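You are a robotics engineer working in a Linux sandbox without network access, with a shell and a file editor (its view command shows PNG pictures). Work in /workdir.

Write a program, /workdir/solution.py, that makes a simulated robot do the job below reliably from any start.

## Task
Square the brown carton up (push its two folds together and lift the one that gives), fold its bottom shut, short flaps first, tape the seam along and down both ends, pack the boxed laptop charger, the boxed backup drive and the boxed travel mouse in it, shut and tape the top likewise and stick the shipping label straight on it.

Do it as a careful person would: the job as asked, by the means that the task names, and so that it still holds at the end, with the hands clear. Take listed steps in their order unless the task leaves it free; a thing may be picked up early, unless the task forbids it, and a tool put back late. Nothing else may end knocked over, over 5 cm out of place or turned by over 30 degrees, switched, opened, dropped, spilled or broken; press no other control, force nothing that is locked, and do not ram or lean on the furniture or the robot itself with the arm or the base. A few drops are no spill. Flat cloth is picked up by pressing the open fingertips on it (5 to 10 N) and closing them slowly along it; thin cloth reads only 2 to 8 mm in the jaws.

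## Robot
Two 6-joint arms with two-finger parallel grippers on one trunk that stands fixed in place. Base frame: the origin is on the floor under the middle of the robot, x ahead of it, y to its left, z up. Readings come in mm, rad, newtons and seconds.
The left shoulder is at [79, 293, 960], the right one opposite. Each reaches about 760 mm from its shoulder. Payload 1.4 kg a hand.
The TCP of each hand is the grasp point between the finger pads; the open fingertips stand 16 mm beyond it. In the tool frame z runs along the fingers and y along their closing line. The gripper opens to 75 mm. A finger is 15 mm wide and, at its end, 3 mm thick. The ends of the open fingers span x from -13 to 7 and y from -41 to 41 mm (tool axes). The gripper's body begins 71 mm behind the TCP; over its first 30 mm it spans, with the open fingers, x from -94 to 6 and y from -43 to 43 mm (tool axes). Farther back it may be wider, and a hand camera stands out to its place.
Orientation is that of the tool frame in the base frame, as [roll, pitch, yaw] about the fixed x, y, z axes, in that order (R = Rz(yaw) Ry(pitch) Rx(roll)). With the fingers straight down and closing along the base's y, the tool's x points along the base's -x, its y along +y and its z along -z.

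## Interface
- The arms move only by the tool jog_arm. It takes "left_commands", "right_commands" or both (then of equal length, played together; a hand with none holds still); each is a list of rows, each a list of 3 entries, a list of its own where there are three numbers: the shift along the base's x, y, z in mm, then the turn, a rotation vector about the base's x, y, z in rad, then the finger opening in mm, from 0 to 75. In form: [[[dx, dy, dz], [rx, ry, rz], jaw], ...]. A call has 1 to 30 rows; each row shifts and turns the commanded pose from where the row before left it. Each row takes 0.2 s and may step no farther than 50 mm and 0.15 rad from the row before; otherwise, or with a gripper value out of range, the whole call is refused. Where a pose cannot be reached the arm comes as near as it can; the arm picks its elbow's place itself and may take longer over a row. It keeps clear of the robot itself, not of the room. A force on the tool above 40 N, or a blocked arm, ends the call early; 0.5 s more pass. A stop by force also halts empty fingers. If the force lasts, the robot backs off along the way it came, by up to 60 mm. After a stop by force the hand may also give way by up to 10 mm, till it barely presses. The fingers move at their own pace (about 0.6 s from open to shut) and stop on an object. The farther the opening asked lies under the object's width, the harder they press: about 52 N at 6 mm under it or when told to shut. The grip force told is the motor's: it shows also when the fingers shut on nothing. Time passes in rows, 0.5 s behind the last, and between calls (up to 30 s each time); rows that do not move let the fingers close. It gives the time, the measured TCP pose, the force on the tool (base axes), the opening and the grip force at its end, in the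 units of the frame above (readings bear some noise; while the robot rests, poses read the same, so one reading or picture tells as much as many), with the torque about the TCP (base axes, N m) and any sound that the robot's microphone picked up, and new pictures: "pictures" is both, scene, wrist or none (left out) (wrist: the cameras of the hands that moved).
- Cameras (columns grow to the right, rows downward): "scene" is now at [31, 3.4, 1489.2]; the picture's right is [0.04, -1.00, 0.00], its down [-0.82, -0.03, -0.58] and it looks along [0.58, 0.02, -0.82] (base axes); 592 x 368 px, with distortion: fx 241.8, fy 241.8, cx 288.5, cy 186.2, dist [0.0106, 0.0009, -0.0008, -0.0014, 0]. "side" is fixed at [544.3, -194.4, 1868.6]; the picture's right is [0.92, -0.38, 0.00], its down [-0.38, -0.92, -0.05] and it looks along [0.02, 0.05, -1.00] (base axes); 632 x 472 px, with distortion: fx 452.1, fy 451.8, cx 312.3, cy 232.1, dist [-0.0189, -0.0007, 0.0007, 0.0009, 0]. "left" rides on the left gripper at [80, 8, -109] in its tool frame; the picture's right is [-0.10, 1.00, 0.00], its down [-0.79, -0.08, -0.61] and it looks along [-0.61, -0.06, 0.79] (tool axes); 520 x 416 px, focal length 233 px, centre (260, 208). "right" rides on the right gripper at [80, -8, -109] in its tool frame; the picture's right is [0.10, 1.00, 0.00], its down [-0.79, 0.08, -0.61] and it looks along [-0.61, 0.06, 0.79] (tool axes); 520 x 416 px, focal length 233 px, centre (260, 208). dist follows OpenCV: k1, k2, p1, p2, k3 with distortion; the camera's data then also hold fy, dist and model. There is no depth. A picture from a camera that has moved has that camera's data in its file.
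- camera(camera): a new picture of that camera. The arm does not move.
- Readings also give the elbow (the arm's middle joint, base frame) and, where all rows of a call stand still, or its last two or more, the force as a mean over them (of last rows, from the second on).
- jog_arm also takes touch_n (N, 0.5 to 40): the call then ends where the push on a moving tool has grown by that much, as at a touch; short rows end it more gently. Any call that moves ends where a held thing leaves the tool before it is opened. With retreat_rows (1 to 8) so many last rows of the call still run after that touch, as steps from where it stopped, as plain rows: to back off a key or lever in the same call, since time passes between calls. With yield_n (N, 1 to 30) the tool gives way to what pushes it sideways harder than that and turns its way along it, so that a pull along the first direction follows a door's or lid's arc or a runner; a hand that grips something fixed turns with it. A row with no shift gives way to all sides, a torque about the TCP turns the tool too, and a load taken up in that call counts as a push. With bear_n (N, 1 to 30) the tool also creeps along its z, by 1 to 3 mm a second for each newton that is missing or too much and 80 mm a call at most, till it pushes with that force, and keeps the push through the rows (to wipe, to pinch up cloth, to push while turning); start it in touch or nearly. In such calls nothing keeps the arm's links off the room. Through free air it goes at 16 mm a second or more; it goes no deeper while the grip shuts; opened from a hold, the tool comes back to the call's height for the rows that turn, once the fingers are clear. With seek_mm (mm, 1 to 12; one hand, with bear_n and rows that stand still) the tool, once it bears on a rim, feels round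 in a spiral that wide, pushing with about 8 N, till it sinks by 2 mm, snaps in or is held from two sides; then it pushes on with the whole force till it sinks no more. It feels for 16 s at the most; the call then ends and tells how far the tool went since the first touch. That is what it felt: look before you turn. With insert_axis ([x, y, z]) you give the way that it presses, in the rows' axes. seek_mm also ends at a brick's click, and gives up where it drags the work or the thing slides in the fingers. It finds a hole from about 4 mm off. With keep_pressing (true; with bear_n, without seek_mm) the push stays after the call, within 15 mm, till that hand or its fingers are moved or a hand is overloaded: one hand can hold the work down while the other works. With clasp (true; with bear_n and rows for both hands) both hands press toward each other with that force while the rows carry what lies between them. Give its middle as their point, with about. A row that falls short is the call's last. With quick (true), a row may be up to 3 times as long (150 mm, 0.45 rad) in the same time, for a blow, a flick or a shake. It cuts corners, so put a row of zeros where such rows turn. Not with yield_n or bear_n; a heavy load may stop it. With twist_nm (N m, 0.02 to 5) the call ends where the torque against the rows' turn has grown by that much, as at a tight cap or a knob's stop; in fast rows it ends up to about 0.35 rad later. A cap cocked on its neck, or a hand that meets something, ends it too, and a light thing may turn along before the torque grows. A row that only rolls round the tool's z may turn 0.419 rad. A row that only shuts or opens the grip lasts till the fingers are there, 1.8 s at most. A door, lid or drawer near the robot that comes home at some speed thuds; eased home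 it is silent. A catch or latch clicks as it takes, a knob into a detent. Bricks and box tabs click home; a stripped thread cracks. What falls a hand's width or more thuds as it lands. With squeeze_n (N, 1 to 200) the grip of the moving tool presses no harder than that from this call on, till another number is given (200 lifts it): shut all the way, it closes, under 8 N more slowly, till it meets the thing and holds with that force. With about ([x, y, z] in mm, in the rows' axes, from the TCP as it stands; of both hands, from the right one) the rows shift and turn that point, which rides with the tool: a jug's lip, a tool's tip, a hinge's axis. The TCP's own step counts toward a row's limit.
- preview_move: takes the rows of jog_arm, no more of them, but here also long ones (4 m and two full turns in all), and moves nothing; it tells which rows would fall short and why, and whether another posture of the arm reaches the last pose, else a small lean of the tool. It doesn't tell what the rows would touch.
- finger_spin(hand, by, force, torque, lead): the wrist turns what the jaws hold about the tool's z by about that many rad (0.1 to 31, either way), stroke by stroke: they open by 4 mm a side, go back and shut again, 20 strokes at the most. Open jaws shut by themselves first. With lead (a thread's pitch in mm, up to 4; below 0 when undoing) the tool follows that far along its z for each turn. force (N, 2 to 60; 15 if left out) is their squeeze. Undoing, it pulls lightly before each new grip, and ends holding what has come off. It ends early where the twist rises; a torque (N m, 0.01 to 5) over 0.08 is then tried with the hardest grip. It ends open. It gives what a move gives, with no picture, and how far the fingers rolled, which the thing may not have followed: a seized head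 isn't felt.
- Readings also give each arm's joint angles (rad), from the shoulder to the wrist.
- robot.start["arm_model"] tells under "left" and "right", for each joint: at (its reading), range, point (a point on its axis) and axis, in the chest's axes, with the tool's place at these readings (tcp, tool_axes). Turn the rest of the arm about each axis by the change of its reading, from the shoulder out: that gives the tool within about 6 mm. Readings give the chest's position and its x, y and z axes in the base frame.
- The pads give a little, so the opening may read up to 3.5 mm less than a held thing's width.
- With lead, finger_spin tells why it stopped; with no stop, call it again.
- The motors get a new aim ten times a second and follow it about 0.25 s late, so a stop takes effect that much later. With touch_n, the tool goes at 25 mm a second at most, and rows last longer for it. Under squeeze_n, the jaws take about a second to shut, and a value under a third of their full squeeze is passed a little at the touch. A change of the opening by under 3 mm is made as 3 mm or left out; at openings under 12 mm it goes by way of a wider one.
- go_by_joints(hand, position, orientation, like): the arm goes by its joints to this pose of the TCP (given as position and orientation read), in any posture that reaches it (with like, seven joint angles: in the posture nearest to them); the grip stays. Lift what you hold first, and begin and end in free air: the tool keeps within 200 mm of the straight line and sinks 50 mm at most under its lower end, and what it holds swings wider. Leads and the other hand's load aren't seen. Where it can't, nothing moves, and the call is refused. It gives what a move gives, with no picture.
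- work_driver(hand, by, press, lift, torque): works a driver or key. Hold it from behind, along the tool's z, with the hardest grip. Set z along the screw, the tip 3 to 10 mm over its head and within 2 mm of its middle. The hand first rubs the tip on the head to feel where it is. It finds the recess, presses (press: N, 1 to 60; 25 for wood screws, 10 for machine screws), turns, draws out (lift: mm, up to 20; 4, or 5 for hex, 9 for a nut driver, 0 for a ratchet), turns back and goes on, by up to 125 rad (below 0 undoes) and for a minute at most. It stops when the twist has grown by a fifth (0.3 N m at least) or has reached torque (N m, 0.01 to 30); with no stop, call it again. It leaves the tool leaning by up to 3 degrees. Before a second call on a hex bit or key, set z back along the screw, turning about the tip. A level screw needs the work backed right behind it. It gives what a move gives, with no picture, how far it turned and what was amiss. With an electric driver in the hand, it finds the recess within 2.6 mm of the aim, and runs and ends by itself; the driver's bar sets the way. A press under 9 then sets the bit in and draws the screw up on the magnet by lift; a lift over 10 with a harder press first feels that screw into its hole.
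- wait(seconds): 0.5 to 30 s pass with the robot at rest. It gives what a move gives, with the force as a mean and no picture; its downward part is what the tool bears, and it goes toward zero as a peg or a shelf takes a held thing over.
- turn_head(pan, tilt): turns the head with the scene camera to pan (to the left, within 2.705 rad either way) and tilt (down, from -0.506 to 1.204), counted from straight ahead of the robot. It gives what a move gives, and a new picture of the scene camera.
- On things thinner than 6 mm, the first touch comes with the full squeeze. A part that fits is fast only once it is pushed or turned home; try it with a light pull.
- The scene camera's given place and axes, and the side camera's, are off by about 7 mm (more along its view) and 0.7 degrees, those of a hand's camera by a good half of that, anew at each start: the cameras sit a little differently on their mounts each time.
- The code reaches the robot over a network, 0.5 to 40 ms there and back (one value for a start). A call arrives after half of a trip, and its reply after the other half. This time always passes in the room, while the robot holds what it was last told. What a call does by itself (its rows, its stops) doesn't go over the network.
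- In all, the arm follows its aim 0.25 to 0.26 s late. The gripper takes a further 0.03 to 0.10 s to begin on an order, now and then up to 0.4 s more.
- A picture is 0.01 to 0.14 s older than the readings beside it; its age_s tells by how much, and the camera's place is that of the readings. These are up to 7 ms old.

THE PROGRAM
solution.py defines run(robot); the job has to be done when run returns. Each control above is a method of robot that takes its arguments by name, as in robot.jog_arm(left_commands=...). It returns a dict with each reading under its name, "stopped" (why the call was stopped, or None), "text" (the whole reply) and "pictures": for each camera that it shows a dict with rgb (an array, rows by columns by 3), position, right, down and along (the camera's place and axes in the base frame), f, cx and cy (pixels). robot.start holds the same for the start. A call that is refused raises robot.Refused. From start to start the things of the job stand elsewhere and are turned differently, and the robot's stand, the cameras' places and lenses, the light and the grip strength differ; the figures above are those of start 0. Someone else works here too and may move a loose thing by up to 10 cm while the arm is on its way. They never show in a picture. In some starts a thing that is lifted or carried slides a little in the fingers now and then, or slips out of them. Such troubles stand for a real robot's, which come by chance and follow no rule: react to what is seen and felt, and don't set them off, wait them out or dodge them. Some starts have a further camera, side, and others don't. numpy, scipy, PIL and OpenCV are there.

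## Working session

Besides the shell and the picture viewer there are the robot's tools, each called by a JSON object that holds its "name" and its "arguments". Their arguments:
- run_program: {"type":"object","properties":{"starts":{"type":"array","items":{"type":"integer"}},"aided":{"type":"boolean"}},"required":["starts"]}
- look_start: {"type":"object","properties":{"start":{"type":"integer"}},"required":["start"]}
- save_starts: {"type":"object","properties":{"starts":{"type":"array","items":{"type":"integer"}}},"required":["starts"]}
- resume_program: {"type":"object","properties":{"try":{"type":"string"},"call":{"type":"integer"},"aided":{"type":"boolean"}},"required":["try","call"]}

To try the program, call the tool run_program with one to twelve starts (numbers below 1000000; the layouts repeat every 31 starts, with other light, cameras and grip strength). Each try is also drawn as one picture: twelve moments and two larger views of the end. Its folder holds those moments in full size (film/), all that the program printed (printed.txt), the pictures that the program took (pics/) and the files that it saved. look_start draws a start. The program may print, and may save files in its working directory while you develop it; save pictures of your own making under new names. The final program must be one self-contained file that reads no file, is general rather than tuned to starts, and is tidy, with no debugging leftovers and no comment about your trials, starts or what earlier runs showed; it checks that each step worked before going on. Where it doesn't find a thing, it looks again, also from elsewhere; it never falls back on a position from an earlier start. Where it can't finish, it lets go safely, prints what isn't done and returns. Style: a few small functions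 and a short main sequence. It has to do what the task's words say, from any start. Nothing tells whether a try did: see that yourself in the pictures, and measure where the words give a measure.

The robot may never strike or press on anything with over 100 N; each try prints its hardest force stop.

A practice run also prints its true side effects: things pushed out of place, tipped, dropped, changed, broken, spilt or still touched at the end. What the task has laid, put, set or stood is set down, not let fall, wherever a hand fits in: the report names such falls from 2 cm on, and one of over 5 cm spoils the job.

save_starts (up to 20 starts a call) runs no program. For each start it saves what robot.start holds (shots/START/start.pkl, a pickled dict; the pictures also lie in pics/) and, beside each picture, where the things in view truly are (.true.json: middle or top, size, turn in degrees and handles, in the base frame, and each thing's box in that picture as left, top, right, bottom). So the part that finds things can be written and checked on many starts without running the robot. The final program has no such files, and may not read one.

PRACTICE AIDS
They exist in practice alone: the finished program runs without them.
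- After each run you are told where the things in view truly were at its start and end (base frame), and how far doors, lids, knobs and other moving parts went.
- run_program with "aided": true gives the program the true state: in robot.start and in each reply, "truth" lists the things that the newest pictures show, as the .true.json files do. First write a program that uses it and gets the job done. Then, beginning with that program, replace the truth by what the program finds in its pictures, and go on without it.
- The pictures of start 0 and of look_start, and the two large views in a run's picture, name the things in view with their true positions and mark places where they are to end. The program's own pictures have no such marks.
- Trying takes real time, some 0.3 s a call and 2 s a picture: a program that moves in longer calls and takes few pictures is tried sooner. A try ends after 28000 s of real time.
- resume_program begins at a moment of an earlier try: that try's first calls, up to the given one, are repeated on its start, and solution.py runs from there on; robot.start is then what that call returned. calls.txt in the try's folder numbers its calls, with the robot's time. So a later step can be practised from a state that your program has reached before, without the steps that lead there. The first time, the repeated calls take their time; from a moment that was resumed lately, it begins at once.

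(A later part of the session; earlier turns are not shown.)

{"name": "run_program", "arguments": {"starts": [0,9,17,19,30,3,5,6,10,11], "aided": true}}

```text
start 0: the program ran to its end; ended at 486 s after 261 calls; force stops 0; side effects: carton back is still touched; carton left bottom is still touched; carton back bottom is still touched; ct gun is still touched; carton front bottom is still touched; picture: runs/110_start0/film.png
truly, at the start (base frame, mm): brown carton middle [526.0, -158.0, 742.0], turned -86.0 degrees; boxed laptop charger middle [401.0, 106.0, 757.0], turned 69.0 degrees; brown carton inside top [486.0, -161.0, 818.0], turned -86.0 degrees; boxed backup drive middle [509.0, 51.0, 752.0], turned 73.0 degrees; boxed travel mouse middle [490.0, 237.0, 758.0], turned 179.0 degrees; shipping label middle [607.0, 66.0, 815.0], turned -94.0 degrees; brown carton left bottom flap middle [444.0, -134.0, 748.0], turned to 0.0 degrees (shut 90.0, open 0.0); brown carton front bottom flap middle [442.0, -165.0, 742.0], turned to 0.0 degrees (shut 90.0, open 0.0); brown carton back bottom flap middle [454.0, -314.0, 751.0], turned to 0.0 degrees (shut 90.0, open 0.0); brown carton left wall middle [523.0, -128.0, 748.0], turned to 2.0 degrees (shut 90.0, open 0.0); label feeder middle [633.0, 64.0, 777.0], turned -94.0 degrees; brown carton back wall middle [537.0, -308.0, 751.0], turned to 178.0 degrees (shut 90.0, open 0.0); brown carton left top flap middle [603.0, -122.0, 748.0], turned to 0.0 degrees (shut 90.0, open 0.0); brown carton front top flap middle [609.0, -152.0, 742.0], turned to 0.0 degrees (shut 90.0, open 0.0); brown carton back top flap middle [621.0, -301.0, 751.0], turned to 0.0 degrees (shut 90.0, open 0.0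)
truly, at the end (base frame, mm): brown carton middle [300.0, -206.0, 856.0], turned -74.0 degrees; boxed laptop charger middle [401.0, 106.0, 757.0], turned 69.0 degrees; brown carton inside top [371.0, -185.0, 899.0], turned -74.0 degrees; boxed backup drive middle [509.0, 51.0, 752.0], turned 73.0 degrees; boxed travel mouse middle [490.0, 237.0, 758.0], turned 179.0 degrees; shipping label middle [607.0, 66.0, 815.0], turned -94.0 degrees; brown carton left bottom flap middle [351.0, -122.0, 897.0], turned to 94.5 degrees (shut 90.0, open 0.0); brown carton left wall middle [345.0, -85.0, 857.0], turned to 87.5 degrees (shut 90.0, open 0.0); brown carton back bottom flap middle [448.0, -168.0, 947.0], turned to -7.0 degrees (shut 90.0, open 0.0); red tape gun middle [582.0, -306.0, 982.0], turned 135.0 degrees; brown carton back wall middle [449.0, -170.0, 864.0], turned to 92.5 degrees (shut 90.0, open 0.0); brown carton front bottom flap middle [331.0, -196.0, 916.0], turned to 70.5 degrees (shut 90.0, open 0.0); brown carton right bottom flap middle [392.0, -253.0, 905.0], turned to 87.6 degrees (shut 90.0, open 0.0); brown carton back top flap middle [454.0, -170.0, 780.0], turned to -1.4 degrees (shut 90.0, open 0.0); brown carton right wall middle [404.0, -291.0, 862.0], turned to 87.5 degrees (shut 90.0, open 0.0); brown carton front top flap middle [301.0, -208.0, 772.0], turned to -5.1 degrees (shut 90.0, open 0.0)
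truly, parts that move: brown carton left bottom flap turns from 90 (shut) to 0 (open) degrees: 0 at the start, 0 to 94.5 on the way, 94.5 at the end; brown carton front bottom flap turns from 90 (shut) to 0 (open) degrees: 0 at the start, -6.9 to 70.5 on the way, 70.5 at the end; brown carton back bottom flap turns from 90 (shut) to 0 (open) degrees: 0 at the start, -23.8 to 73.7 on the way, -7 at the end; brown carton left wall turns from 90 (shut) to 0 (open) degrees: 2 at the start, 2 to 135 on the way, 87.5 at the end; brown carton back wall turns from 90 (shut) to 0 (open) degrees: 178 at the start, 45 to 178 on the way, 92.5 at the end; brown carton left top flap turns from 90 (shut) to 0 (open) degrees: 0 at the start, 0 to 11.7 on the way, 11.7 at the end; brown carton front top flap turns from 90 (shut) to 0 (open) degrees: 0 at the start, -5.1 to 6.3 on the way, -5.1 at the end; brown carton back top flap turns from 90 (shut) to 0 (open) degrees: 0 at the start, -2.7 to 1.4 on the way, -1.4 at the end

start 9: the program ran to its end; ended at 1406 s after 820 calls; force stops 0; side effects: none; picture: runs/110_start9/film.png
truly, at the start (base frame, mm): brown carton middle [480.0, -138.0, 742.0], turned -53.0 degrees; boxed laptop charger middle [412.0, 84.0, 757.0], turned -99.0 degrees; brown carton inside top [448.0, -162.0, 818.0], turned -53.0 degrees; boxed backup drive middle [546.0, 54.0, 752.0], turned -34.0 degrees; boxed travel mouse middle [464.0, 217.0, 758.0], turned -104.0 degrees; shipping label middle [662.0, 112.0, 815.0], turned -94.0 degrees; brown carton left bottom flap middle [398.0, -163.0, 748.0], turned to 0.0 degrees (shut 90.0, open 0.0); brown carton front bottom flap middle [413.0, -189.0, 742.0], turned to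 0.0 degrees (shut 90.0, open 0.0); brown carton left wall middle [462.0, -114.0, 748.0], turned to 2.0 degrees (shut 90.0, open 0.0); brown carton left top flap middle [525.0, -66.0, 748.0], turned to 0.0 degrees (shut 90.0, open 0.0); brown carton front top flap middle [547.0, -88.0, 742.0], turned to 0.0 degrees (shut 90.0, open 0.0); brown carton back bottom flap middle [504.0, -308.0, 751.0], turned to 0.0 degrees (shut 90.0, open 0.0); brown carton back wall middle [571.0, -258.0, 751.0], turned to 178.0 degrees (shut 90.0, open 0.0); brown carton back top flap middle [637.0, -207.0, 751.0], turned to 0.0 degrees (shut 90.0, open 0.0); label feeder middle [688.0, 110.0, 777.0], turned -94.0 degrees
truly, at the end (base frame, mm): brown carton middle [519.0, -116.0, 787.0], turned -50.0 degrees; shipping label middle [444.0, -175.0, 835.0], turned -141.0 degrees
truly, parts that move: brown carton left bottom flap turns from 90 (shut) to 0 (open) degrees: 0 at the start, 0 to 93.4 on the way, 89.7 at the end; brown carton front bottom flap turns from 90 (shut) to 0 (open) degrees: 0 at the start, -6.4 to 90.3 on the way, 90 at the end; brown carton left wall turns from 90 (shut) to 0 (open) degrees: 2 at the start, 2 to 135 on the way, 87.4 at the end; brown carton left top flap turns from 90 (shut) to 0 (open) degrees: 0 at the start, -0.3 to 90 on the way, 89.7 at the end; brown carton front top flap turns from 90 (shut) to 0 (open) degrees: 0 at the start, -25.2 to 90.3 on the way, 90 at the end; brown carton back bottom flap turns from 90 (shut) to 0 (open) degrees: 0 at the start, -23.9 to 90.3 on the way, 90 at the end; brown carton back wall turns from 90 (shut) to 0 (open) degrees: 178 at the start, 45 to 178 on the way, 92.6 at the end; brown carton back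 top flap turns from 90 (shut) to 0 (open) degrees: 0 at the start, -9 to 90.3 on the way, 90 at the end

start 17: the program ran to its end; ended at 211 s after 101 calls; force stops 1, the hardest at 40 N; side effects: carton right is still touched; carton back is still touched; carton left is still touched; picture: runs/110_start17/film.png
truly, at the start (base frame, mm): boxed laptop charger middle [420.0, 90.0, 757.0], turned -90.0 degrees; brown carton inside top [460.0, -198.0, 818.0], turned -72.0 degrees; boxed backup drive middle [534.0, 77.0, 752.0], turned -148.0 degrees; boxed travel mouse middle [430.0, 212.0, 758.0], turned -159.0 degrees; shipping label middle [651.0, 66.0, 815.0], turned -92.0 degrees; brown carton left bottom flap middle [412.0, -182.0, 748.0], turned to 0.0 degrees (shut 90.0, open 0.0); brown carton front bottom flap middle [418.0, -212.0, 742.0], turned to 0.0 degrees (shut 90.0, open 0.0); brown carton left wall middle [488.0, -157.0, 748.0], turned to 2.0 degrees (shut 90.0, open 0.0); brown carton back bottom flap middle [465.0, -354.0, 751.0], turned to 0.0 degrees (shut 90.0, open 0.0); brown carton back wall middle [545.0, -328.0, 751.0], turned to 178.0 degrees (shut 90.0, open 0.0); brown carton left top flap middle [564.0, -132.0, 748.0], turned to 0.0 degrees (shut 90.0, open 0.0); brown carton front top flap middle [577.0, -159.0, 742.0], turned to 0.0 degrees (shut 90.0, open 0.0); brown carton back top flap middle [624.0, -302.0, 751.0], turned to 0.0 degrees (shut 90.0, open 0.0)
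truly, at the end (base frame, mm): brown carton middle [462.0, -140.0, 743.0], turned -89.0 degrees; boxed laptop charger middle [420.0, 90.0, 757.0], turned -90.0 degrees; brown carton inside top [422.0, -142.0, 819.0], turned -89.0 degrees; boxed backup drive middle [534.0, 77.0, 752.0], turned -148.0 degrees; boxed travel mouse middle [430.0, 212.0, 758.0], turned -159.0 degrees; shipping label middle [651.0, 66.0, 815.0], turned -92.0 degrees; brown carton left wall middle [461.0, -36.0, 821.0], turned to 88.8 degrees (shut 90.0, open 0.0); brown carton right wall middle [463.0, -249.0, 819.0], turned to 88.8 degrees (shut 90.0, open 0.0); brown carton left bottom flap middle [381.0, -37.0, 821.0], turned to -0.0 degrees (shut 90.0, open 0.0); brown carton back wall middle [462.0, -145.0, 896.0], turned to 91.2 degrees (shut 90.0, open 0.0); brown carton left top flap middle [541.0, -35.0, 821.0], turned to 0.0 degrees (shut 90.0, open 0.0); brown carton right bottom flap middle [383.0, -250.0, 818.0], turned to -0.0 degrees (shut 90.0, open 0.0); brown carton right top flap middle [543.0, -249.0, 818.0], turned to -0.1 degrees (shut 90.0, open 0.0); brown carton back bottom flap middle [378.0, -146.0, 896.0], turned to -0.0 degrees (shut 90.0, open 0.0); brown carton back top flap middle [546.0, -144.0, 896.0], turned to 0.5 degrees (shut 90.0, open 0.0); brown carton front bottom flap middle [378.0, -141.0, 743.0], turned to 0.1 degrees (shut 90.0, open 0.0)
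truly, parts that move: brown carton left bottom flap turns from 90 (shut) to 0 (open) degrees: 0 at the start, 0 to 0 on the way, -0 at the end; brown carton front bottom flap turns from 90 (shut) to 0 (open) degrees: 0 at the start, 0 to 0.1 on the way, 0.1 at the end; brown carton left wall turns from 90 (shut) to 0 (open) degrees: 2 at the start, 2 to 88.8 on the way, 88.8 at the end; brown carton back bottom flap turns from 90 (shut) to 0 (open) degrees: 0 at the start, 0 to 0 on the way, -0 at the end; brown carton back wall turns from 90 (shut) to 0 (open) degrees: 178 at the start, 91.2 to 178 on the way, 91.2 at the end; brown carton left top flap turns from 90 (shut) to 0 (open) degrees: 0 at the start, 0 to 0 on the way, 0 at the end; brown carton front top flap turns from 90 (shut) to 0 (open) degrees: 0 at the start, 0 to 0.1 on the way, 0.1 at the end; brown carton back top flap turns from 90 (shut) to 0 (open) degrees: 0 at the start, 0 to 0.5 on the way, 0.5 at the end

start 19: the program ran to its end; ended at 1367 s after 819 calls; force stops 0; side effects: none; picture: runs/110_start19/film.png
truly, at the start (base frame, mm): brown carton middle [423.0, -173.0, 742.0], turned -24.0 degrees; boxed laptop charger middle [358.0, 92.0, 757.0], turned -99.0 degrees; brown carton inside top [407.0, -209.0, 818.0], turned -24.0 degrees; boxed backup drive middle [479.0, 106.0, 752.0], turned 70.0 degrees; boxed travel mouse middle [395.0, 256.0, 758.0], turned -124.0 degrees; shipping label middle [572.0, 68.0, 815.0], turned -91.0 degrees; brown carton left wall middle [396.0, -160.0, 748.0], turned to 2.0 degrees (shut 90.0, open 0.0); brown carton left bottom flap middle [363.0, -233.0, 748.0], turned to 0.0 degrees (shut 90.0, open 0.0);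 brown carton left top flap middle [429.0, -87.0, 748.0], turned to 0.0 degrees (shut 90.0, open 0.0); brown carton front bottom flap middle [388.0, -249.0, 742.0], turned to 0.0 degrees (shut 90.0, open 0.0); brown carton front top flap middle [458.0, -96.0, 742.0], turned to 0.0 degrees (shut 90.0, open 0.0); brown carton back wall middle [559.0, -235.0, 751.0], turned to 178.0 degrees (shut 90.0, open 0.0); brown carton back bottom flap middle [525.0, -311.0, 751.0], turned to 0.0 degrees (shut 90.0, open 0.0); brown carton back top flap middle [594.0, -158.0, 751.0], turned to 0.0 degrees (shut 90.0, open 0.0); label feeder middle [598.0, 68.0, 777.0], turned -91.0 degrees
truly, at the end (base frame, mm): brown carton middle [525.0, -112.0, 787.0], turned -51.0 degrees; shipping label middle [452.0, -172.0, 835.0], turned -143.0 degrees
truly, parts that move: brown carton left wall turns from 90 (shut) to 0 (open) degrees: 2 at the start, 2 to 135 on the way, 87.4 at the end; brown carton left bottom flap turns from 90 (shut) to 0 (open) degrees: 0 at the start, 0 to 94.4 on the way, 89.7 at the end; brown carton left top flap turns from 90 (shut) to 0 (open) degrees: 0 at the start, -0.1 to 90.8 on the way, 89.8 at the end; brown carton front bottom flap turns from 90 (shut) to 0 (open) degrees: 0 at the start, -6.8 to 90.3 on the way, 90 at the end; brown carton front top flap turns from 90 (shut) to 0 (open) degrees: 0 at the start, -27.8 to 90.3 on the way, 90.1 at the end; brown carton back wall turns from 90 (shut) to 0 (open) degrees: 178 at the start, 45 to 178 on the way, 92.6 at the end; brown carton back bottom flap turns from 90 (shut) to 0 (open) degrees: 0 at the start, -24.8 to 90.3 on the way, 90 at the end; brown carton back top flap turns from 90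 (shut) to 0 (open) degrees: 0 at the start, -8.8 to 90.3 on the way, 90.1 at the end

start 30: the program ran to its end; ended at 1466 s after 862 calls; force stops 0; side effects: none; picture: runs/110_start30/film.png
truly, at the start (base frame, mm): brown carton middle [448.0, -223.0, 742.0], turned -86.0 degrees; boxed laptop charger middle [352.0, 30.0, 757.0], turned -112.0 degrees; brown carton inside top [408.0, -226.0, 818.0], turned -86.0 degrees; boxed backup drive middle [470.0, 136.0, 752.0], turned -105.0 degrees; boxed travel mouse middle [419.0, 272.0, 758.0], turned 74.0 degrees; shipping label middle [559.0, 92.0, 815.0], turned -92.0 degrees; brown carton left bottom flap middle [366.0, -198.0, 748.0], turned to 0.0 degrees (shut 90.0, open 0.0); brown carton front bottom flap middle [364.0, -229.0, 742.0], turned to 0.0 degrees (shut 90.0, open 0.0); brown carton left wall middle [445.0, -193.0, 748.0], turned to 2.0 degrees (shut 90.0, open 0.0); brown carton back bottom flap middle [374.0, -378.0, 751.0], turned to 0.0 degrees (shut 90.0, open 0.0); brown carton back wall middle [458.0, -372.0, 751.0], turned to 178.0 degrees (shut 90.0, open 0.0); brown carton left top flap middle [525.0, -187.0, 748.0], turned to 0.0 degrees (shut 90.0, open 0.0); brown carton front top flap middle [531.0, -217.0, 742.0], turned to 0.0 degrees (shut 90.0, open 0.0); label feeder middle [584.0, 92.0, 777.0], turned -92.0 degrees; brown carton back top flap middle [542.0, -367.0, 751.0], turned to 0.0 degrees (shut 90.0, open 0.0); red tape gun middle [534.0, -522.0, 769.0], turned -17.0 degrees
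truly, at the end (base frame, mm): brown carton middle [530.0, -102.0, 787.0], turned -51.0 degrees; shipping label middle [450.0, -155.0, 835.0], turned -141.0 degrees
truly, parts that move: brown carton left bottom flap turns from 90 (shut) to 0 (open) degrees: 0 at the start, 0 to 90 on the way, 89.7 at the end; brown carton front bottom flap turns from 90 (shut) to 0 (open) degrees: 0 at the start, -15.4 to 90.3 on the way, 90 at the end; brown carton left wall turns from 90 (shut) to 0 (open) degrees: 2 at the start, 2 to 135 on the way, 88.7 at the end; brown carton back bottom flap turns from 90 (shut) to 0 (open) degrees: 0 at the start, -24.5 to 90.3 on the way, 90 at the end; brown carton back wall turns from 90 (shut) to 0 (open) degrees: 178 at the start, 45 to 178 on the way, 91.3 at the end; brown carton left top flap turns from 90 (shut) to 0 (open) degrees: 0 at the start, -0.3 to 90 on the way, 89.8 at the end; brown carton front top flap turns from 90 (shut) to 0 (open) degrees: 0 at the start, -26.6 to 90.3 on the way, 90.1 at the end; brown carton back top flap turns from 90 (shut) to 0 (open) degrees: 0 at the start, -7 to 90.3 on the way, 90.1 at the end

start 3: the program ran to its end; ended at 554 s after 310 calls; force stops 0; side effects: carton back bottom is still touched; ct gun is still touched; picture: runs/110_start3/film.png
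truly, at the start (base frame, mm): brown carton middle [465.0, -90.0, 742.0], turned -64.0 degrees; boxed laptop charger middle [390.0, 225.0, 757.0], turned -94.0 degrees; brown carton inside top [429.0, -108.0, 818.0], turned -64.0 degrees; boxed backup drive middle [496.0, 177.0, 752.0], turned 17.0 degrees; boxed travel mouse middle [379.0, 362.0, 758.0], turned 103.0 degrees; shipping label middle [614.0, 184.0, 815.0], turned -84.0 degrees; brown carton left bottom flap middle [380.0, -98.0, 748.0], turned to 0.0 degrees (shut 90.0, open 0.0); brown carton front bottom flap middle [390.0, -127.0, 742.0], turned to 0.0 degrees (shut 90.0, open 0.0); brown carton left wall middle [452.0, -63.0, 748.0], turned to 2.0 degrees (shut 90.0, open 0.0); label feeder middle [639.0, 187.0, 777.0], turned -84.0 degrees; brown carton back bottom flap middle [456.0, -262.0, 751.0], turned to 0.0 degrees (shut 90.0, open 0.0); brown carton left top flap middle [523.0, -28.0, 748.0], turned to 0.0 degrees (shut 90.0, open 0.0); brown carton front top flap middle [540.0, -53.0, 742.0], turned to 0.0 degrees (shut 90.0, open 0.0); brown carton back wall middle [531.0, -225.0, 751.0], turned to 178.0 degrees (shut 90.0, open 0.0); brown carton back top flap middle [606.0, -188.0, 751.0], turned to 0.0 degrees (shut 90.0, open 0.0)
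truly, at the end (base frame, mm): brown carton middle [385.0, -224.0, 861.0], turned -55.0 degrees; boxed laptop charger middle [390.0, 225.0, 757.0], turned -94.0 degrees; brown carton inside top [448.0, -179.0, 901.0], turned -55.0 degrees; boxed backup drive middle [496.0, 177.0, 752.0], turned 17.0 degrees; boxed travel mouse middle [379.0, 362.0, 758.0], turned 103.0 degrees; shipping label middle [614.0, 184.0, 815.0], turned -84.0 degrees; brown carton left bottom flap middle [408.0, -123.0, 903.0], turned to 90.0 degrees (shut 90.0, open 0.0); brown carton back bottom flap middle [479.0, -157.0, 907.0], turned to 90.2 degrees (shut 90.0, open 0.0); brown carton left wall middle [386.0, -92.0, 861.0], turned to 89.9 degrees (shut 90.0, open 0.0); red tape gun middle [325.0, -4.0, 1023.0], turned -50.0 degrees; brown carton back wall middle [510.0, -135.0, 861.0], turned to 90.1 degrees (shut 90.0, open 0.0); brown carton front bottom flap middle [416.0, -202.0, 907.0], turned to 90.3 degrees (shut 90.0, open 0.0); brown carton right bottom flap middle [488.0, -235.0, 903.0], turned to 90.0 degrees (shut 90.0, open 0.0); brown carton left top flap middle [386.0, -92.0, 782.0], turned to -0.2 degrees (shut 90.0, open 0.0); brown carton right wall middle [510.0, -266.0, 861.0], turned to 89.9 degrees (shut 90.0, open 0.0); brown carton front top flap middle [386.0, -224.0, 778.0], turned to 0.7 degrees (shut 90.0, open 0.0)
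truly, parts that move: brown carton left bottom flap turns from 90 (shut) to 0 (open) degrees: 0 at the start, 0 to 90 on the way, 90 at the end; brown carton front bottom flap turns from 90 (shut) to 0 (open) degrees: 0 at the start, -7.8 to 90.3 on the way, 90.3 at the end; brown carton left wall turns from 90 (shut) to 0 (open) degrees: 2 at the start, 2 to 135 on the way, 89.9 at the end; brown carton back bottom flap turns from 90 (shut) to 0 (open) degrees: 0 at the start, -23.7 to 90.3 on the way, 90.2 at the end; brown carton left top flap turns from 90 (shut) to 0 (open) degrees: 0 at the start, -0.2 to 0.2 on the way, -0.2 at the end; brown carton front top flap turns from 90 (shut) to 0 (open) degrees: 0 at the start, -2.9 to 4.5 on the way, 0.7 at the end; brown carton back wall turns from 90 (shut) to 0 (open) degrees: 178 at the start, 45 to 178 on the way, 90.1 at the end; brown carton back top flap turns from 90 (shut) to 0 (open) degrees: 0 at the start, -3.6 to 1.5 on the way, -3.6 at the end

start 5: the program ran to its end; ended at 517 s after 291 calls; force stops 0; side effects: carton back bottom is still touched; ct gun is still touched; picture: runs/110_start5/film.png
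truly, at the start (base frame, mm): boxed laptop charger middle [348.0, 81.0, 757.0], turned 114.0 degrees; brown carton inside top [457.0, -115.0, 818.0], turned -114.0 degrees; boxed backup drive middle [493.0, 98.0, 752.0], turned -91.0 degrees; boxed travel mouse middle [414.0, 276.0, 758.0], turned 77.0 degrees; shipping label middle [592.0, 166.0, 815.0], turned -99.0 degrees; brown carton back bottom flap middle [355.0, -234.0, 751.0], turned to 0.0 degrees (shut 90.0, open 0.0); brown carton front bottom flap middle [417.0, -97.0, 742.0], turned to 0.0 degrees (shut 90.0, open 0.0); brown carton right bottom flap middle [346.0, -263.0, 744.0], turned to -0.0 degrees (shut 90.0, open 0.0); brown carton left bottom flap middle [433.0, -71.0, 748.0], turned to 0.0 degrees (shut 90.0, open 0.0); brown carton back wall middle [432.0, -268.0, 751.0], turned to 178.0 degrees (shut 90.0, open 0.0); brown carton left wall middle [506.0, -104.0, 748.0], turned to 2.0 degrees (shut 90.0, open 0.0); brown carton back top flap middle [508.0, -303.0, 751.0], turned to 0.0 degrees (shut 90.0, open 0.0); brown carton front top flap middle [570.0, -166.0, 742.0], turned to 0.0 degrees (shut 90.0, open 0.0); brown carton left top flap middle [578.0, -137.0, 748.0], turned to 0.0 degrees (shut 90.0, open 0.0); label feeder middle [617.0, 163.0, 777.0], turned -99.0 degrees
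truly, at the end (base frame, mm): brown carton middle [409.0, -215.0, 861.0], turned -48.0 degrees; boxed laptop charger middle [348.0, 81.0, 757.0], turned 114.0 degrees; brown carton inside top [466.0, -164.0, 901.0], turned -48.0 degrees; boxed backup drive middle [493.0, 98.0, 752.0], turned -91.0 degrees; boxed travel mouse middle [414.0, 276.0, 758.0], turned 77.0 degrees; shipping label middle [592.0, 166.0, 815.0], turned -99.0 degrees; brown carton left bottom flap middle [421.0, -116.0, 903.0], turned to 90.0 degrees (shut 90.0, open 0.0); brown carton back bottom flap middle [498.0, -142.0, 907.0], turned to 90.1 degrees (shut 90.0, open 0.0); brown carton back wall middle [527.0, -116.0, 861.0], turned to 92.0 degrees (shut 90.0, open 0.0); brown carton left wall middle [397.0, -86.0, 861.0], turned to 88.0 degrees (shut 90.0, open 0.0); red tape gun middle [324.0, -4.0, 1020.0], turned -48.0 degrees; brown carton front bottom flap middle [438.0, -190.0, 907.0], turned to 90.3 degrees (shut 90.0, open 0.0); brown carton right bottom flap middle [515.0, -216.0, 903.0], turned to 90.0 degrees (shut 90.0, open 0.0); brown carton left top flap middle [397.0, -86.0, 782.0], turned to -0.3 degrees (shut 90.0, open 0.0); brown carton right wall middle [540.0, -245.0, 861.0], turned to 88.0 degrees (shut 90.0, open 0.0); brown carton front top flap middle [410.0, -215.0, 778.0], turned to 0.9 degrees (shut 90.0, open 0.0)
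truly, parts that move: brown carton back bottom flap turns from 90 (shut) to 0 (open) degrees: 0 at the start, -24.5 to 90.3 on the way, 90.1 at the end; brown carton front bottom flap turns from 90 (shut) to 0 (open) degrees: 0 at the start, -6.4 to 90.3 on the way, 90.3 at the end; brown carton right bottom flap turns from 90 (shut) to 0 (open) degrees: -0 at the start, -0.1 to 93.9 on the way, 90 at the end; brown carton left bottom flap turns from 90 (shut) to 0 (open) degrees: 0 at the start, 0 to 90 on the way, 90 at the end; brown carton back wall turns from 90 (shut) to 0 (open) degrees: 178 at the start, 45 to 178 on the way, 92 at the end; brown carton left wall turns from 90 (shut) to 0 (open) degrees: 2 at the start, 2 to 135 on the way, 88 at the end; brown carton back top flap turns from 90 (shut) to 0 (open) degrees: 0 at the start, -0.7 to 1.4 on the way, 0.2 at the end; brown carton front top flap turns from 90 (shut) to 0 (open) degrees: 0 at the start, -2.7 to 1.9 on the way, 0.9 at the end

start 6: the program ran to its end; ended at 1383 s after 822 calls; force stops 0; side effects: none; picture: runs/110_start6/film.png
truly, at the start (base frame, mm): brown carton middle [500.0, -93.0, 742.0], turned -79.0 degrees; boxed laptop charger middle [406.0, 197.0, 757.0], turned 102.0 degrees; brown carton inside top [462.0, -101.0, 818.0], turned -79.0 degrees; boxed backup drive middle [515.0, 175.0, 752.0], turned 75.0 degrees; boxed travel mouse middle [494.0, 335.0, 758.0], turned -86.0 degrees; shipping label middle [627.0, 175.0, 815.0], turned -99.0 degrees; brown carton left bottom flap middle [416.0, -79.0, 748.0], turned to 0.0 degrees (shut 90.0, open 0.0); brown carton front bottom flap middle [418.0, -110.0, 742.0], turned to 0.0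 degrees (shut 90.0, open 0.0); brown carton left wall middle [494.0, -63.0, 748.0], turned to 2.0 degrees (shut 90.0, open 0.0); brown carton back bottom flap middle [448.0, -257.0, 751.0], turned to 0.0 degrees (shut 90.0, open 0.0); label feeder middle [653.0, 172.0, 777.0], turned -99.0 degrees; brown carton back wall middle [530.0, -240.0, 751.0], turned to 178.0 degrees (shut 90.0, open 0.0); brown carton left top flap middle [573.0, -48.0, 748.0], turned to 0.0 degrees (shut 90.0, open 0.0); brown carton front top flap middle [583.0, -76.0, 742.0], turned to 0.0 degrees (shut 90.0, open 0.0); brown carton back top flap middle [612.0, -223.0, 751.0], turned to 0.0 degrees (shut 90.0, open 0.0)
truly, at the end (base frame, mm): brown carton middle [518.0, -106.0, 787.0], turned -50.0 degrees; shipping label middle [447.0, -163.0, 835.0], turned -141.0 degrees
truly, parts that move: brown carton left bottom flap turns from 90 (shut) to 0 (open) degrees: 0 at the start, 0 to 91.2 on the way, 89.7 at the end; brown carton front bottom flap turns from 90 (shut) to 0 (open) degrees: 0 at the start, -7.1 to 90.3 on the way, 90 at the end; brown carton left wall turns from 90 (shut) to 0 (open) degrees: 2 at the start, 2 to 135 on the way, 87.8 at the end; brown carton back bottom flap turns from 90 (shut) to 0 (open) degrees: 0 at the start, -24.1 to 90.3 on the way, 90 at the end; brown carton back wall turns from 90 (shut) to 0 (open) degrees: 178 at the start, 45 to 178 on the way, 92.2 at the end; brown carton left top flap turns from 90 (shut) to 0 (open) degrees: 0 at the start, -0.1 to 91.5 on the way, 89.8 at the end; brown carton front top flap turns from 90 (shut) to 0 (open) degrees: 0 at the start, -26.4 to 90.3 on the way, 90.1 at the end; brown carton back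 top flap turns from 90 (shut) to 0 (open) degrees: 0 at the start, -7.3 to 90.3 on the way, 90.1 at the end

start 10: the program ran to its end; ended at 1312 s after 788 calls; force stops 0; side effects: none; picture: runs/110_start10/film.png
truly, at the start (base frame, mm): brown carton middle [447.0, -160.0, 742.0], turned -64.0 degrees; boxed laptop charger middle [304.0, 87.0, 757.0], turned -78.0 degrees; brown carton inside top [412.0, -178.0, 818.0], turned -64.0 degrees; boxed backup drive middle [443.0, 138.0, 752.0], turned 143.0 degrees; boxed travel mouse middle [356.0, 258.0, 758.0], turned 0.0 degrees; shipping label middle [562.0, 112.0, 815.0], turned -83.0 degrees; brown carton left bottom flap middle [362.0, -169.0, 748.0], turned to 0.0 degrees (shut 90.0, open 0.0); brown carton front bottom flap middle [372.0, -197.0, 742.0], turned to 0.0 degrees (shut 90.0, open 0.0); brown carton left wall middle [434.0, -133.0, 748.0], turned to 2.0 degrees (shut 90.0, open 0.0); label feeder middle [588.0, 116.0, 777.0], turned -83.0 degrees; brown carton left top flap middle [505.0, -97.0, 748.0], turned to 0.0 degrees (shut 90.0, open 0.0); brown carton back bottom flap middle [439.0, -331.0, 751.0], turned to 0.0 degrees (shut 90.0, open 0.0); brown carton front top flap middle [522.0, -123.0, 742.0], turned to 0.0 degrees (shut 90.0, open 0.0); brown carton back wall middle [514.0, -294.0, 751.0], turned to 178.0 degrees (shut 90.0, open 0.0); brown carton back top flap middle [589.0, -257.0, 751.0], turned to 0.0 degrees (shut 90.0, open 0.0)
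truly, at the end (base frame, mm): brown carton middle [517.0, -113.0, 787.0], turned -49.0 degrees; shipping label middle [439.0, -170.0, 835.0], turned -142.0 degrees
truly, parts that move: brown carton left bottom flap turns from 90 (shut) to 0 (open) degrees: 0 at the start, 0 to 90 on the way, 89.7 at the end; brown carton front bottom flap turns from 90 (shut) to 0 (open) degrees: 0 at the start, -6.6 to 90.3 on the way, 90 at the end; brown carton left wall turns from 90 (shut) to 0 (open) degrees: 2 at the start, 2 to 135 on the way, 87.4 at the end; brown carton left top flap turns from 90 (shut) to 0 (open) degrees: 0 at the start, -0.2 to 91.5 on the way, 89.8 at the end; brown carton back bottom flap turns from 90 (shut) to 0 (open) degrees: 0 at the start, -24.4 to 90.3 on the way, 90 at the end; brown carton front top flap turns from 90 (shut) to 0 (open) degrees: 0 at the start, -27.9 to 90.3 on the way, 90 at the end; brown carton back wall turns from 90 (shut) to 0 (open) degrees: 178 at the start, 45 to 178 on the way, 92.6 at the end; brown carton back top flap turns from 90 (shut) to 0 (open) degrees: 0 at the start, -7.5 to 90.3 on the way, 90.1 at the end

start 11: the program ran to its end; ended at 1332 s after 797 calls; force stops 0; side effects: none; picture: runs/110_start11/film.png
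truly, at the start (base frame, mm): boxed laptop charger middle [429.0, 26.0, 757.0], turned -103.0 degrees; brown carton inside top [460.0, -165.0, 818.0], turned -90.0 degrees; boxed backup drive middle [540.0, 77.0, 752.0], turned -45.0 degrees; boxed travel mouse middle [443.0, 225.0, 758.0], turned -153.0 degrees; shipping label middle [664.0, 70.0, 815.0], turned -90.0 degrees; brown carton front bottom flap middle [416.0, -165.0, 742.0], turned to 0.0 degrees (shut 90.0, open 0.0); brown carton left bottom flap middle [420.0, -135.0, 748.0], turned to 0.0 degrees (shut 90.0, open 0.0); brown carton back bottom flap middle [416.0, -315.0, 751.0], turned to 0.0 degrees (shut 90.0, open 0.0); brown carton left wall middle [500.0, -135.0, 748.0], turned to 2.0 degrees (shut 90.0, open 0.0); brown carton back wall middle [500.0, -315.0, 751.0], turned to 178.0 degrees (shut 90.0, open 0.0); brown carton left top flap middle [580.0, -135.0, 748.0], turned to 0.0 degrees (shut 90.0, open 0.0); brown carton front top flap middle [584.0, -165.0, 742.0], turned to 0.0 degrees (shut 90.0, open 0.0); brown carton back top flap middle [584.0, -315.0, 751.0], turned to 0.0 degrees (shut 90.0, open 0.0); label feeder middle [690.0, 70.0, 777.0], turned -90.0 degrees
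truly, at the end (base frame, mm): brown carton middle [517.0, -105.0, 787.0], turned -50.0 degrees; boxed laptop charger middle [436.0, -182.0, 764.0], turned -50.0 degrees; shipping label middle [441.0, -163.0, 835.0], turned -139.0 degrees
truly, parts that move: brown carton front bottom flap turns from 90 (shut) to 0 (open) degrees: 0 at the start, -7.6 to 90.3 on the way, 90 at the end; brown carton left bottom flap turns from 90 (shut) to 0 (open) degrees: 0 at the start, 0 to 90 on the way, 89.7 at the end; brown carton back bottom flap turns from 90 (shut) to 0 (open) degrees: 0 at the start, -24.3 to 90.3 on the way, 90 at the end; brown carton left wall turns from 90 (shut) to 0 (open) degrees: 2 at the start, 2 to 135 on the way, 87.8 at the end; brown carton back wall turns from 90 (shut) to 0 (open) degrees: 178 at the start, 45 to 178 on the way, 92.2 at the end; brown carton left top flap turns from 90 (shut) to 0 (open) degrees: 0 at the start, -0.1 to 91.7 on the way, 89.8 at the end; brown carton front top flap turns from 90 (shut) to 0 (open) degrees: 0 at the start, -26.9 to 90.3 on the way, 90 at the end; brown carton back top flap turns from 90 (shut) to 0 (open) degrees: 0 at the start, -7.1 to 90.3 on the way, 90.1 at the end
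```

```bash
cd /workdir; tools/sm 110 "FAILED|RETRY|TROUBLE|ANCHOR|harmless" 210
```

```text
== 110_start0 4 fold the long bottom flaps call 246 t 456.9
FAILED Trouble('the roller has left its track') [('steps', 139), ('tape_seam', 1705), ('lay', 1654), ('to', 1649)]
== 110_start10 12 put the tape gun back call 788 t 1312.3
 # harmless stopped in row 4 (right hand): the held thing left the tool; the commanded pose is now the measured one
 # harmless stopped in row 9 (right hand): the held thing left the tool; the commanded pose is now the measured one
== 110_start11 12 put the tape gun back call 797 t 1332.3
 # harmless stopped in row 6 (right hand): the held thing left the tool; the commanded pose is now the measured one
 # RETRY charger the charger has been moved
== 110_start17 0 find the things call 42 t 108.5
 TROUBLE stopped in row 21 (right hand): the force on the tool passed its limit at 40 N (the readings are fro [] [array([463, -244, 884])]
FAILED Trouble('stopped in row 21 (right hand): the force on the tool passed its limit at 40 N (the readings are from after the stop); the commanded pose is [('steps', 139), ('square_up', 1312), ('fold_over', 1
== 110_start19 12 put the tape gun back call 819 t 1367.0
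 # harmless stopped in row 8 (right hand): the held thing left the tool; the commanded pose is now the measured one
 # ANCHOR left [12.9 -2.7 5.8]
== 110_start3 4 fold the long bottom flaps call 255 t 476.4
FAILED Trouble('the roller has left its track') [('steps', 139), ('tape_seam', 1712), ('lay', 1656), ('to', 1649)]
== 110_start30 12 put the tape gun back call 862 t 1466.4
 # RETRY drive the drive is not in the fingers
 TROUBLE stopped in row 7 (left hand): the held thing left the tool; the commanded pose is now the measured o [] [array([481, 166, 822])]
 # RETRY drive stopped in row 7 (left hand): the held thing left the tool; the commanded pose is now the measured one
 TROUBLE stopped in row 7 (right hand): the held thing left the tool; the commanded pose is now the measured [] [array([361, 61, 825])]
 # RETRY drive stopped in row 7 (right hand): the held thing left the tool; the commanded pose is now the measured one
 # RETRY mouse the mouse is not in the fingers
== 110_start5 4 fold the long bottom flaps call 235 t 439.1
FAILED Trouble('the roller has left its track') [('steps', 139), ('tape_seam', 1712), ('lay', 1656), ('to', 1649)]
== 110_start6 12 put the tape gun back call 822 t 1383.0
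 TROUBLE stopped in row 7 (right hand): the held thing left the tool; the commanded pose is now the measured [] [array([401, 77, 840])]
 # RETRY mouse stopped in row 7 (right hand): the held thing left the tool; the commanded pose is now the measured one
== 110_start9 12 put the tape gun back call 820 t 1405.6
 # harmless stopped in row 3 (right hand): the held thing left the tool; the commanded pose is now the measured one
 # RETRY charger the charger is not in the fingers
```

```bash
cd /workdir && sed -n '/MARK 2/,/MARK 4/p' runs/110_start0/log.txt | sed -E 's/ +/ /g; s/\[ /[/g' | grep -vE "^go:|^watch|joints allow" | cut -c1-135 | head -70
```

```text
MARK 2 stand it bottom up call 150 t 312.8
 # ease left 14 (-49, 50, -1)
 # fit glance carton 0.39 [467.7 -169.9 131.2 -19. -3.1 -0. -0.2 -5.7] ERR along -1.6 across -1.8 yaw 0.2
pinch_fla:1435 322 l [345 -140 973] e [-3 3 1] [1 0 1] F [-1 2 0] g30 
pinch_fla:1436 323 l [346 -140 974] e [-2 2 2] [0 0 0] F [-1 1 0] g2 
pinch_fla:1438 324 l [344 -140 973] e [-3 2 1] [0 0 0] F [0 -1 10] g2 
draw_to:1513 326 l [352 -166 974] e [-3 -1 2] [0 0 -1] F [-1 2 0] g2 
draw_to:1514 328 l [347 -172 974] e [-1 0 3] [0 0 0] F [-1 -1 8] g2 
 # fit glance carton 0.25 [474.5 -192.2 131.2 -16.6 0.3 -3. -8.1 -3.8] ERR along -0.8 across -3.3 yaw 0.0
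 # ease right -4 (61, 60, 0)
shut_shor:1530 338 r [464 -245 911] e [1 4 6] [0 0 0] F [0 0 14] g0 
 > right [405 -222 861] yaw -48.0 tilt 88 bbf=-6.7 fbf=-6.5 lw=87.2 rbf=84.4 
shut_shor:1532 340 r [497 -289 976] e [2 -2 1] [-1 0 -1] F [-1 0 -1] g0 
withdraw:1452 341 l [345 -172 971] e [-3 0 -1] [0 0 0] F [-1 1 -1] g29 
withdraw:1453 343 l [331 -162 1002] e [2 -4 -1] [0 0 -1] F [2 -2 1] g29 
 > free [404 -223 861] yaw -48.0 tilt 90 bbf=-6.7 lw=82.7 rbf=41.9 
 # ease right 14 (-44, 65, 5)
 # fit glance carton 0.56 [466.8 -182. 132.2 -5.4 -2.1 51.9 -1. -6.4] ERR along -2.1 across -2.9 yaw 0.2
pinch_fla:1435 357 r [459 -292 964] e [-2 0 -1] [0 0 -1] F [0 0 0] g30 
pinch_fla:1436 358 r [461 -293 963] e [0 -1 -2] [0 0 -1] F [-2 0 0] g2 
pinch_fla:1438 359 r [461 -291 963] e [0 1 -2] [0 0 0] F [-3 0 4] g2 
shut_shor:1537 361 r [455 -296 963] e [-2 -1 -1] [-1 1 0] F [-1 0 13] g2 
 # ease left 20 (-49, 40, -90)
 # fit glance carton 0.39 [466.9 -183.8 131.4 -6.4 -0.8 42.9 -7.5 -5.8] ERR along -2.1 across -2.6 yaw 0.2
press_fla:1495 370 l [398 -166 920] e [4 -5 15] [-3 -2 1] F [1 -1 6] g0 
 > left [409 -232 861] yaw -49.0 tilt 90 bbf=-8.0 fbf=-6.3 lbf=71.9 lw=85.7 rbf=41.7 
withdraw:1452 372 r [454 -295 958] e [-3 0 -7] [0 1 0] F [0 0 -1] g29 
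withdraw:1453 374 r [447 -287 996] e [3 2 -5] [0 1 1] F [0 1 -1] g29 
 # ease right 6 (41, 70, 0)
 # fit glance carton 0.50 [468.8 -187.5 130.6 -3.3 83.5 38.5 -3.2 -8. ] ERR along -1.8 across -1.8 yaw -0.2
press_fla:1495 382 r [482 -228 904] e [1 -1 1] [-1 0 1] F [0 -2 4] g74 
 > right [405 -228 861] yaw -49.0 tilt 90 bbf=-8.0 lbf=87.0 lw=87.5 rbf=91.5 
withdraw:1453 384 l [368 -130 973] e [1 -2 2] [0 -1 0] F [1 -1 0] g0 
 > covered [405 -228 861] yaw -49.0 tilt 90 bbf=-8.0 lbf=87.0 lw=87.5 rbf=91.8 
 > done 3 [405 -228 861] yaw -49.0 tilt 90 bbf=-8.0 lbf=87.0 lw=87.5 rbf=91.8 
MARK 3 fold the short bottom flaps call 198 t 385.0
 # ease left 0 (-51, 10, -8)
 # fit glance carton 0.57 [464.5 -181.8 130.6 -3.8 86.7 91.2 -2. -7.4] ERR along -0.7 across -2.6 yaw -0.4
pinch_fla:1435 392 l [476 -66 971] e [0 0 6] [0 -1 -1] F [-1 1 0] g30 
pinch_fla:1436 393 l [476 -67 969] e [-1 -1 5] [0 -1 0] F [-2 2 1] g2 
pinch_fla:1438 394 l [477 -65 969] e [0 1 5] [0 -1 0] F [1 0 4] g2 
crease_fa:1553 397 l [440 -97 956] e [-2 -2 5] [-2 1 0] F [-1 1 6] g2 
withdraw:1453 399 r [445 -210 980] e [3 2 -4] [0 0 0] F [0 1 -1] g75 
crease_fa:1556 405 l [427 -109 925] e [-2 -2 2] [-1 1 -1] F [-2 1 4] g2 
crease_fa:1558 406 l [421 -102 926] e [-3 -6 3] [-1 0 -2] F [1 -2 3] g2 
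crease_fa:1559 408 l [433 -87 951] e [-2 0 3] [0 -1 0] F [1 0 1] g2 
 > creased [406 -215 861] yaw -48.0 tilt 90 bbf=46.7 lbf=84.5 lw=87.6 rbf=88.6 
 # ease left 20 (-48, 50, 0)
 # ease right 10 (0, 70, -30)
 # fit glance carton 0.58 [463.7 -167.8 132.3 -2.6 84.4 84.7 -1.2 46.1] ERR along -0.8 across -2.5 yaw 0.1
shut_long:1575 418 r [523 -168 950] e [6 3 -2] [1 -1 -1] F [3 2 2] g0 
withdraw:1452 419 l [431 -87 942] e [-4 0 -6] [1 1 0] F [0 0 -1] g29 
withdraw:1453 420 l [406 -64 957] e [1 -1 2] [0 -1 0] F [0 0 -1] g29 
 > away [395 -222 861] yaw -51.0 tilt 90 bbf=37.5 lbf=82.6 lw=87.5 rbf=88.4 
 # ease left 3 (-47, 20, 1)
 # fit glance carton 0.51 [457.1 -179.1 128.5 -2.1 81.3 84.9 -1.6 37.9] ERR along -1.8 across -1.9 yaw -0.1
pinch_fla:1435 428 l [339 -155 963] e [-2 3 -2] [1 0 0] F [-2 2 -1] g29 
pinch_fla:1436 429 l [339 -156 963] e [-2 3 -2] [0 0 0] F [-1 1 0] g2 
pinch_fla:1438 430 l [340 -156 963] e [-2 3 -2] [0 1 0] F [-3 1 3] g2 
shut_long:1579 433 r [521 -167 907] e [20 18 -2] [4 -4 0] F [5 2 5] g0 
 > far down [375 -237 861] yaw -57.0 tilt 90 bbf=36.9 btf=-2.1 ftf=6.3 lbf=82.5 lw=87.6 rbf=88.3 
shut_long:1582 438 l [354 -141 952] e [-16 -5 -1] [-1 1 -5] F [-2 -2 -1] g3 
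withdraw:1452 439 l [359 -138 949] e [-11 -2 -4] [0 1 -3] F [-2 -1 -1] g30 
withdraw:1453 441 l [355 -106 966] e [-1 -4 1] [-1 0 0] F [1 0 -2] g30 
 > released [328 -219 861] yaw -73.0 tilt 90 bbf=30.0 btf=-1.6 fbf=29.9 ftf=1.6 lbf=84.4 lw=89.9 rbf=84.5 
 # ease left 2 (-58, 30, 0)
 # fit glance carton 0.04 [451.9 -168.9 133.3 -4.5 90. 90. 31.9 90. ] ERR along -14.9 across 56.0 yaw 25.8
press_fla:1495 449 l [397 -149 951] e [10 -17 42] [-6 -5 0] F [-5 6 17] g44 
 > left [326 -217 861] yaw -73.0 tilt 90 bbf=16.0 fbf=40.9 ftf=2.4 lbf=85.5 lw=90.3 rbf=86.4 
bear_down:1690 451 l [388 -134 913] e [1 -2 4] [0 -2 0] F [2 -1 15] g43 
```

```bash
cd /workdir && for d in runs/110_*; do echo -n "$(basename $d | cut -c10-): "; grep -E "shut_long:1575|> away|> creased|shut_long:1579|> far down" $d/log.txt | sed -E 's/ +/ /g; s/\[ /[/g; s/shut_long:15.. [0-9]+ r \[[^]]*\]/R/; s/\] \[[^]]*\] F/] F/; s/ tilt 90//; s/ (lw|[fb]bf|[fb]tf|[lr].f)=(-?[0-9]|8[0-9]|90)\.[0-9]//g; s/ > //; s/ g0//; s/ 861| 787//' | tr '\n' '|' | cut -c1-420; echo; done
```

```text
0: creased [406 -215] yaw -48.0 bbf=46.7 |R e [6 3 -2] F [3 2 2] |away [395 -222] yaw -51.0 bbf=37.5 |R e [20 18 -2] F [5 2 5] |far down [375 -237] yaw -57.0 bbf=36.9 |

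10: creased [407 -214] yaw -48.0 bbf=46.5 |R e [1 -1 -3] F [3 1 2] |away [406 -214] yaw -48.0 bbf=45.8 |R e [-1 -2 -3] F [0 1 14] |far down [401 -218] yaw -50.0 |creased [517 -113] yaw -49.0 ftf=44.8 |R e [3 5 1] F [4 1 1] |away [515 -115] yaw -50.0 ftf=43.2 |R e [-4 3 -2] F [0 1 6] |far down [516 -115] yaw -50.0 |

11: creased [404 -216] yaw -48.0 bbf=46.3 |R e [3 2 -1] F [4 2 1] |away [395 -222] yaw -52.0 bbf=38.2 |R e [11 7 3] F [1 2 8] |far down [385 -230] yaw -54.0 |creased [517 -121] yaw -50.0 ftf=45.5 |R e [5 5 -2] F [2 2 1] |away [516 -121] yaw -50.0 ftf=43.9 |R e [0 4 -2] F [0 1 7] |far down [516 -122] yaw -50.0 |

17: 
19: creased [412 -215] yaw -48.0 bbf=46.5 |R e [1 -1 -3] F [1 1 0] |away [411 -215] yaw -48.0 bbf=44.5 |R e [0 -2 -1] F [0 0 12] |far down [409 -217] yaw -49.0 |creased [522 -118] yaw -49.0 ftf=45.7 |R e [5 2 0] F [2 2 1] |away [521 -118] yaw -49.0 ftf=44.5 |R e [1 2 -1] F [-1 0 7] |far down [521 -118] yaw -49.0 |

3: creased [401 -217] yaw -49.0 bbf=46.9 |R e [0 0 -1] F [1 1 2] |away [401 -218] yaw -49.0 bbf=44.8 |R e [25 12 13] F [3 3 13] |far down [392 -225] yaw -51.0 bbf=55.3 |

30: creased [413 -219] yaw -48.0 bbf=46.8 |R e [1 -1 -1] F [2 0 1] |away [412 -220] yaw -48.0 bbf=41.5 |R e [2 -1 -2] F [1 0 8] |far down [411 -221] yaw -49.0 |creased [523 -117] yaw -49.0 ftf=46.0 |R e [2 3 0] F [2 2 2] |away [523 -116] yaw -49.0 ftf=44.7 |R e [1 5 -2] F [2 1 11] |far down [523 -117] yaw -49.0 |

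5: creased [410 -215] yaw -47.0 bbf=46.8 |R e [1 2 -4] F [2 1 1] |away [410 -215] yaw -47.0 bbf=44.5 |R e [2 2 -3] F [-2 0 9] |far down [408 -217] yaw -48.0 |

6: creased [405 -215] yaw -48.0 bbf=46.8 |R e [-2 1 -3] F [2 1 2] |away [405 -215] yaw -48.0 bbf=45.3 |R e [0 0 -1] F [0 0 11] |far down [403 -217] yaw -48.0 |creased [516 -117] yaw -49.0 ftf=45.9 |R e [4 3 -1] F [4 1 2] |away [515 -118] yaw -50.0 ftf=43.9 |R e [0 4 -1] F [3 2 10] |far down [515 -118] yaw -50.0 |

9: creased [403 -215] yaw -48.0 bbf=46.8 |R e [-1 -2 -1] F [3 2 2] |away [403 -215] yaw -48.0 bbf=46.2 |R e [-2 -1 -2] F [2 0 9] |far down [400 -218] yaw -49.0 |creased [518 -118] yaw -49.0 ftf=46.6 |R e [1 2 1] F [3 1 1] |away [517 -117] yaw -50.0 ftf=45.2 |R e [-3 4 -1] F [0 0 4] |far down [517 -119] yaw -50.0 |
```

```bash
cd /workdir && for s in 3 5; do grep -B9 FAILED runs/110_start$s/log.txt | sed -E 's/ +/ /g; s/\[ /[/g' | cut -c1-120; done; sed -n 1649,1656p build/job.py; grep -B8 -A1 TROUBLE runs/110_start17/log.txt | sed -E 's/ +/ /g; s/\[ /[/g' | cut -c1-120
```

```text
 # 20 13 miss [0 1 0] [-2 -4 0] [3 0 -6] [0 1 5]
 # 30 13 miss [0 1 1] [-2 -5 0] [3 0 -6] [-1 0 1]
 # 40 13 miss [2 0 2] [-3 -5 -1] [3 0 -5] [1 1 4]
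 # 50 13 miss [-1 -1 0] [-2 -4 0] [3 0 -5] [0 -1 3]
 # 60 13 miss [-2 -3 1] [-1 -2 -1] [3 0 -4] [0 1 4]
 # 70 13 miss [-3 -4 -1] [1 0 0] [3 0 -4] [-1 0 3]
 # 80 13 miss [-3 -3 0] [2 2 0] [3 0 -4] [-1 0 2]
 # 90 13 miss [-2 -3 0] [4 3 0] [3 0 -4] [-1 0 1]
 # 100 13 miss [22 7 -20] [-9 -1 12] [3 0 -18] [0 0 -4]
FAILED Trouble('the roller has left its track') [('steps', 139), ('tape_seam', 1712), ('lay', 1656), ('to', 1649)]
 # 20 13 miss [1 2 1] [-1 -10 0] [12 0 -4] [0 2 3]
 # 30 13 miss [1 -2 1] [-2 -9 0] [12 0 -4] [-1 1 4]
 # 40 13 miss [-1 -3 0] [-1 -7 0] [12 0 -4] [1 2 4]
 # 50 13 miss [-1 -2 -1] [0 -6 0] [12 0 -5] [0 1 4]
 # 60 13 miss [2 -1 -2] [-1 -6 1] [12 0 -6] [1 1 4]
 # 70 13 miss [1 -2 0] [-2 -4 0] [12 0 -6] [0 -1 4]
 # 80 13 miss [-2 -4 0] [-1 -2 0] [12 0 -6] [0 0 3]
 # 90 13 miss [-8 -4 -1] [4 0 1] [12 0 -7] [-1 -1 3]
 # 100 13 miss [21 2 -22] [-8 -1 13] [12 0 -22] [0 0 -3]
FAILED Trouble('the roller has left its track') [('steps', 139), ('tape_seam', 1712), ('lay', 1656), ('to', 1649)]
        raise Trouble('the roller has left its track')

    def lay(self, places, out, rips):
        """Roll through places on a face; the tape is heard to rip off its roll as it sticks."""
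        self.bot.heard.clear()
        self.to(*places[0], out, 3)
        for place in places:
            self.to(*place, out)
crack:1268 200 r [452 -346 850] e [-2 5 -1] [2 0 1] F [1 -5 2] g0 
crack:1269 202 r [452 -400 779] e [-1 4 5] [1 0 0] F [-2 2 1] g0 
crack:1270 203 r [453 -423 826] e [-1 3 -3] [1 0 0] F [0 0 0] g34 
 # fit glance carton 0.43 [459. -141. -91.6 13.8] 
 # cracked True [459. -141. -91.6 13.8]
fold_over:1289 206 r [451 -377 778] e [-1 8 3] [2 0 0] F [0 -2 -1] g34 
 ? stops so far: 1, the hardest at 40 N
 ? stopped in row 21 (right hand): the force on the tool passed its limit at 40 N (the readings are from after the stop)
 TROUBLE stopped in row 21 (right hand): the force on the tool passed its limit at 40 N (the readings are fro [] [array(
FAILED Trouble('stopped in row 21 (right hand): the force on the tool passed its limit at 40 N (the readings are from af
```

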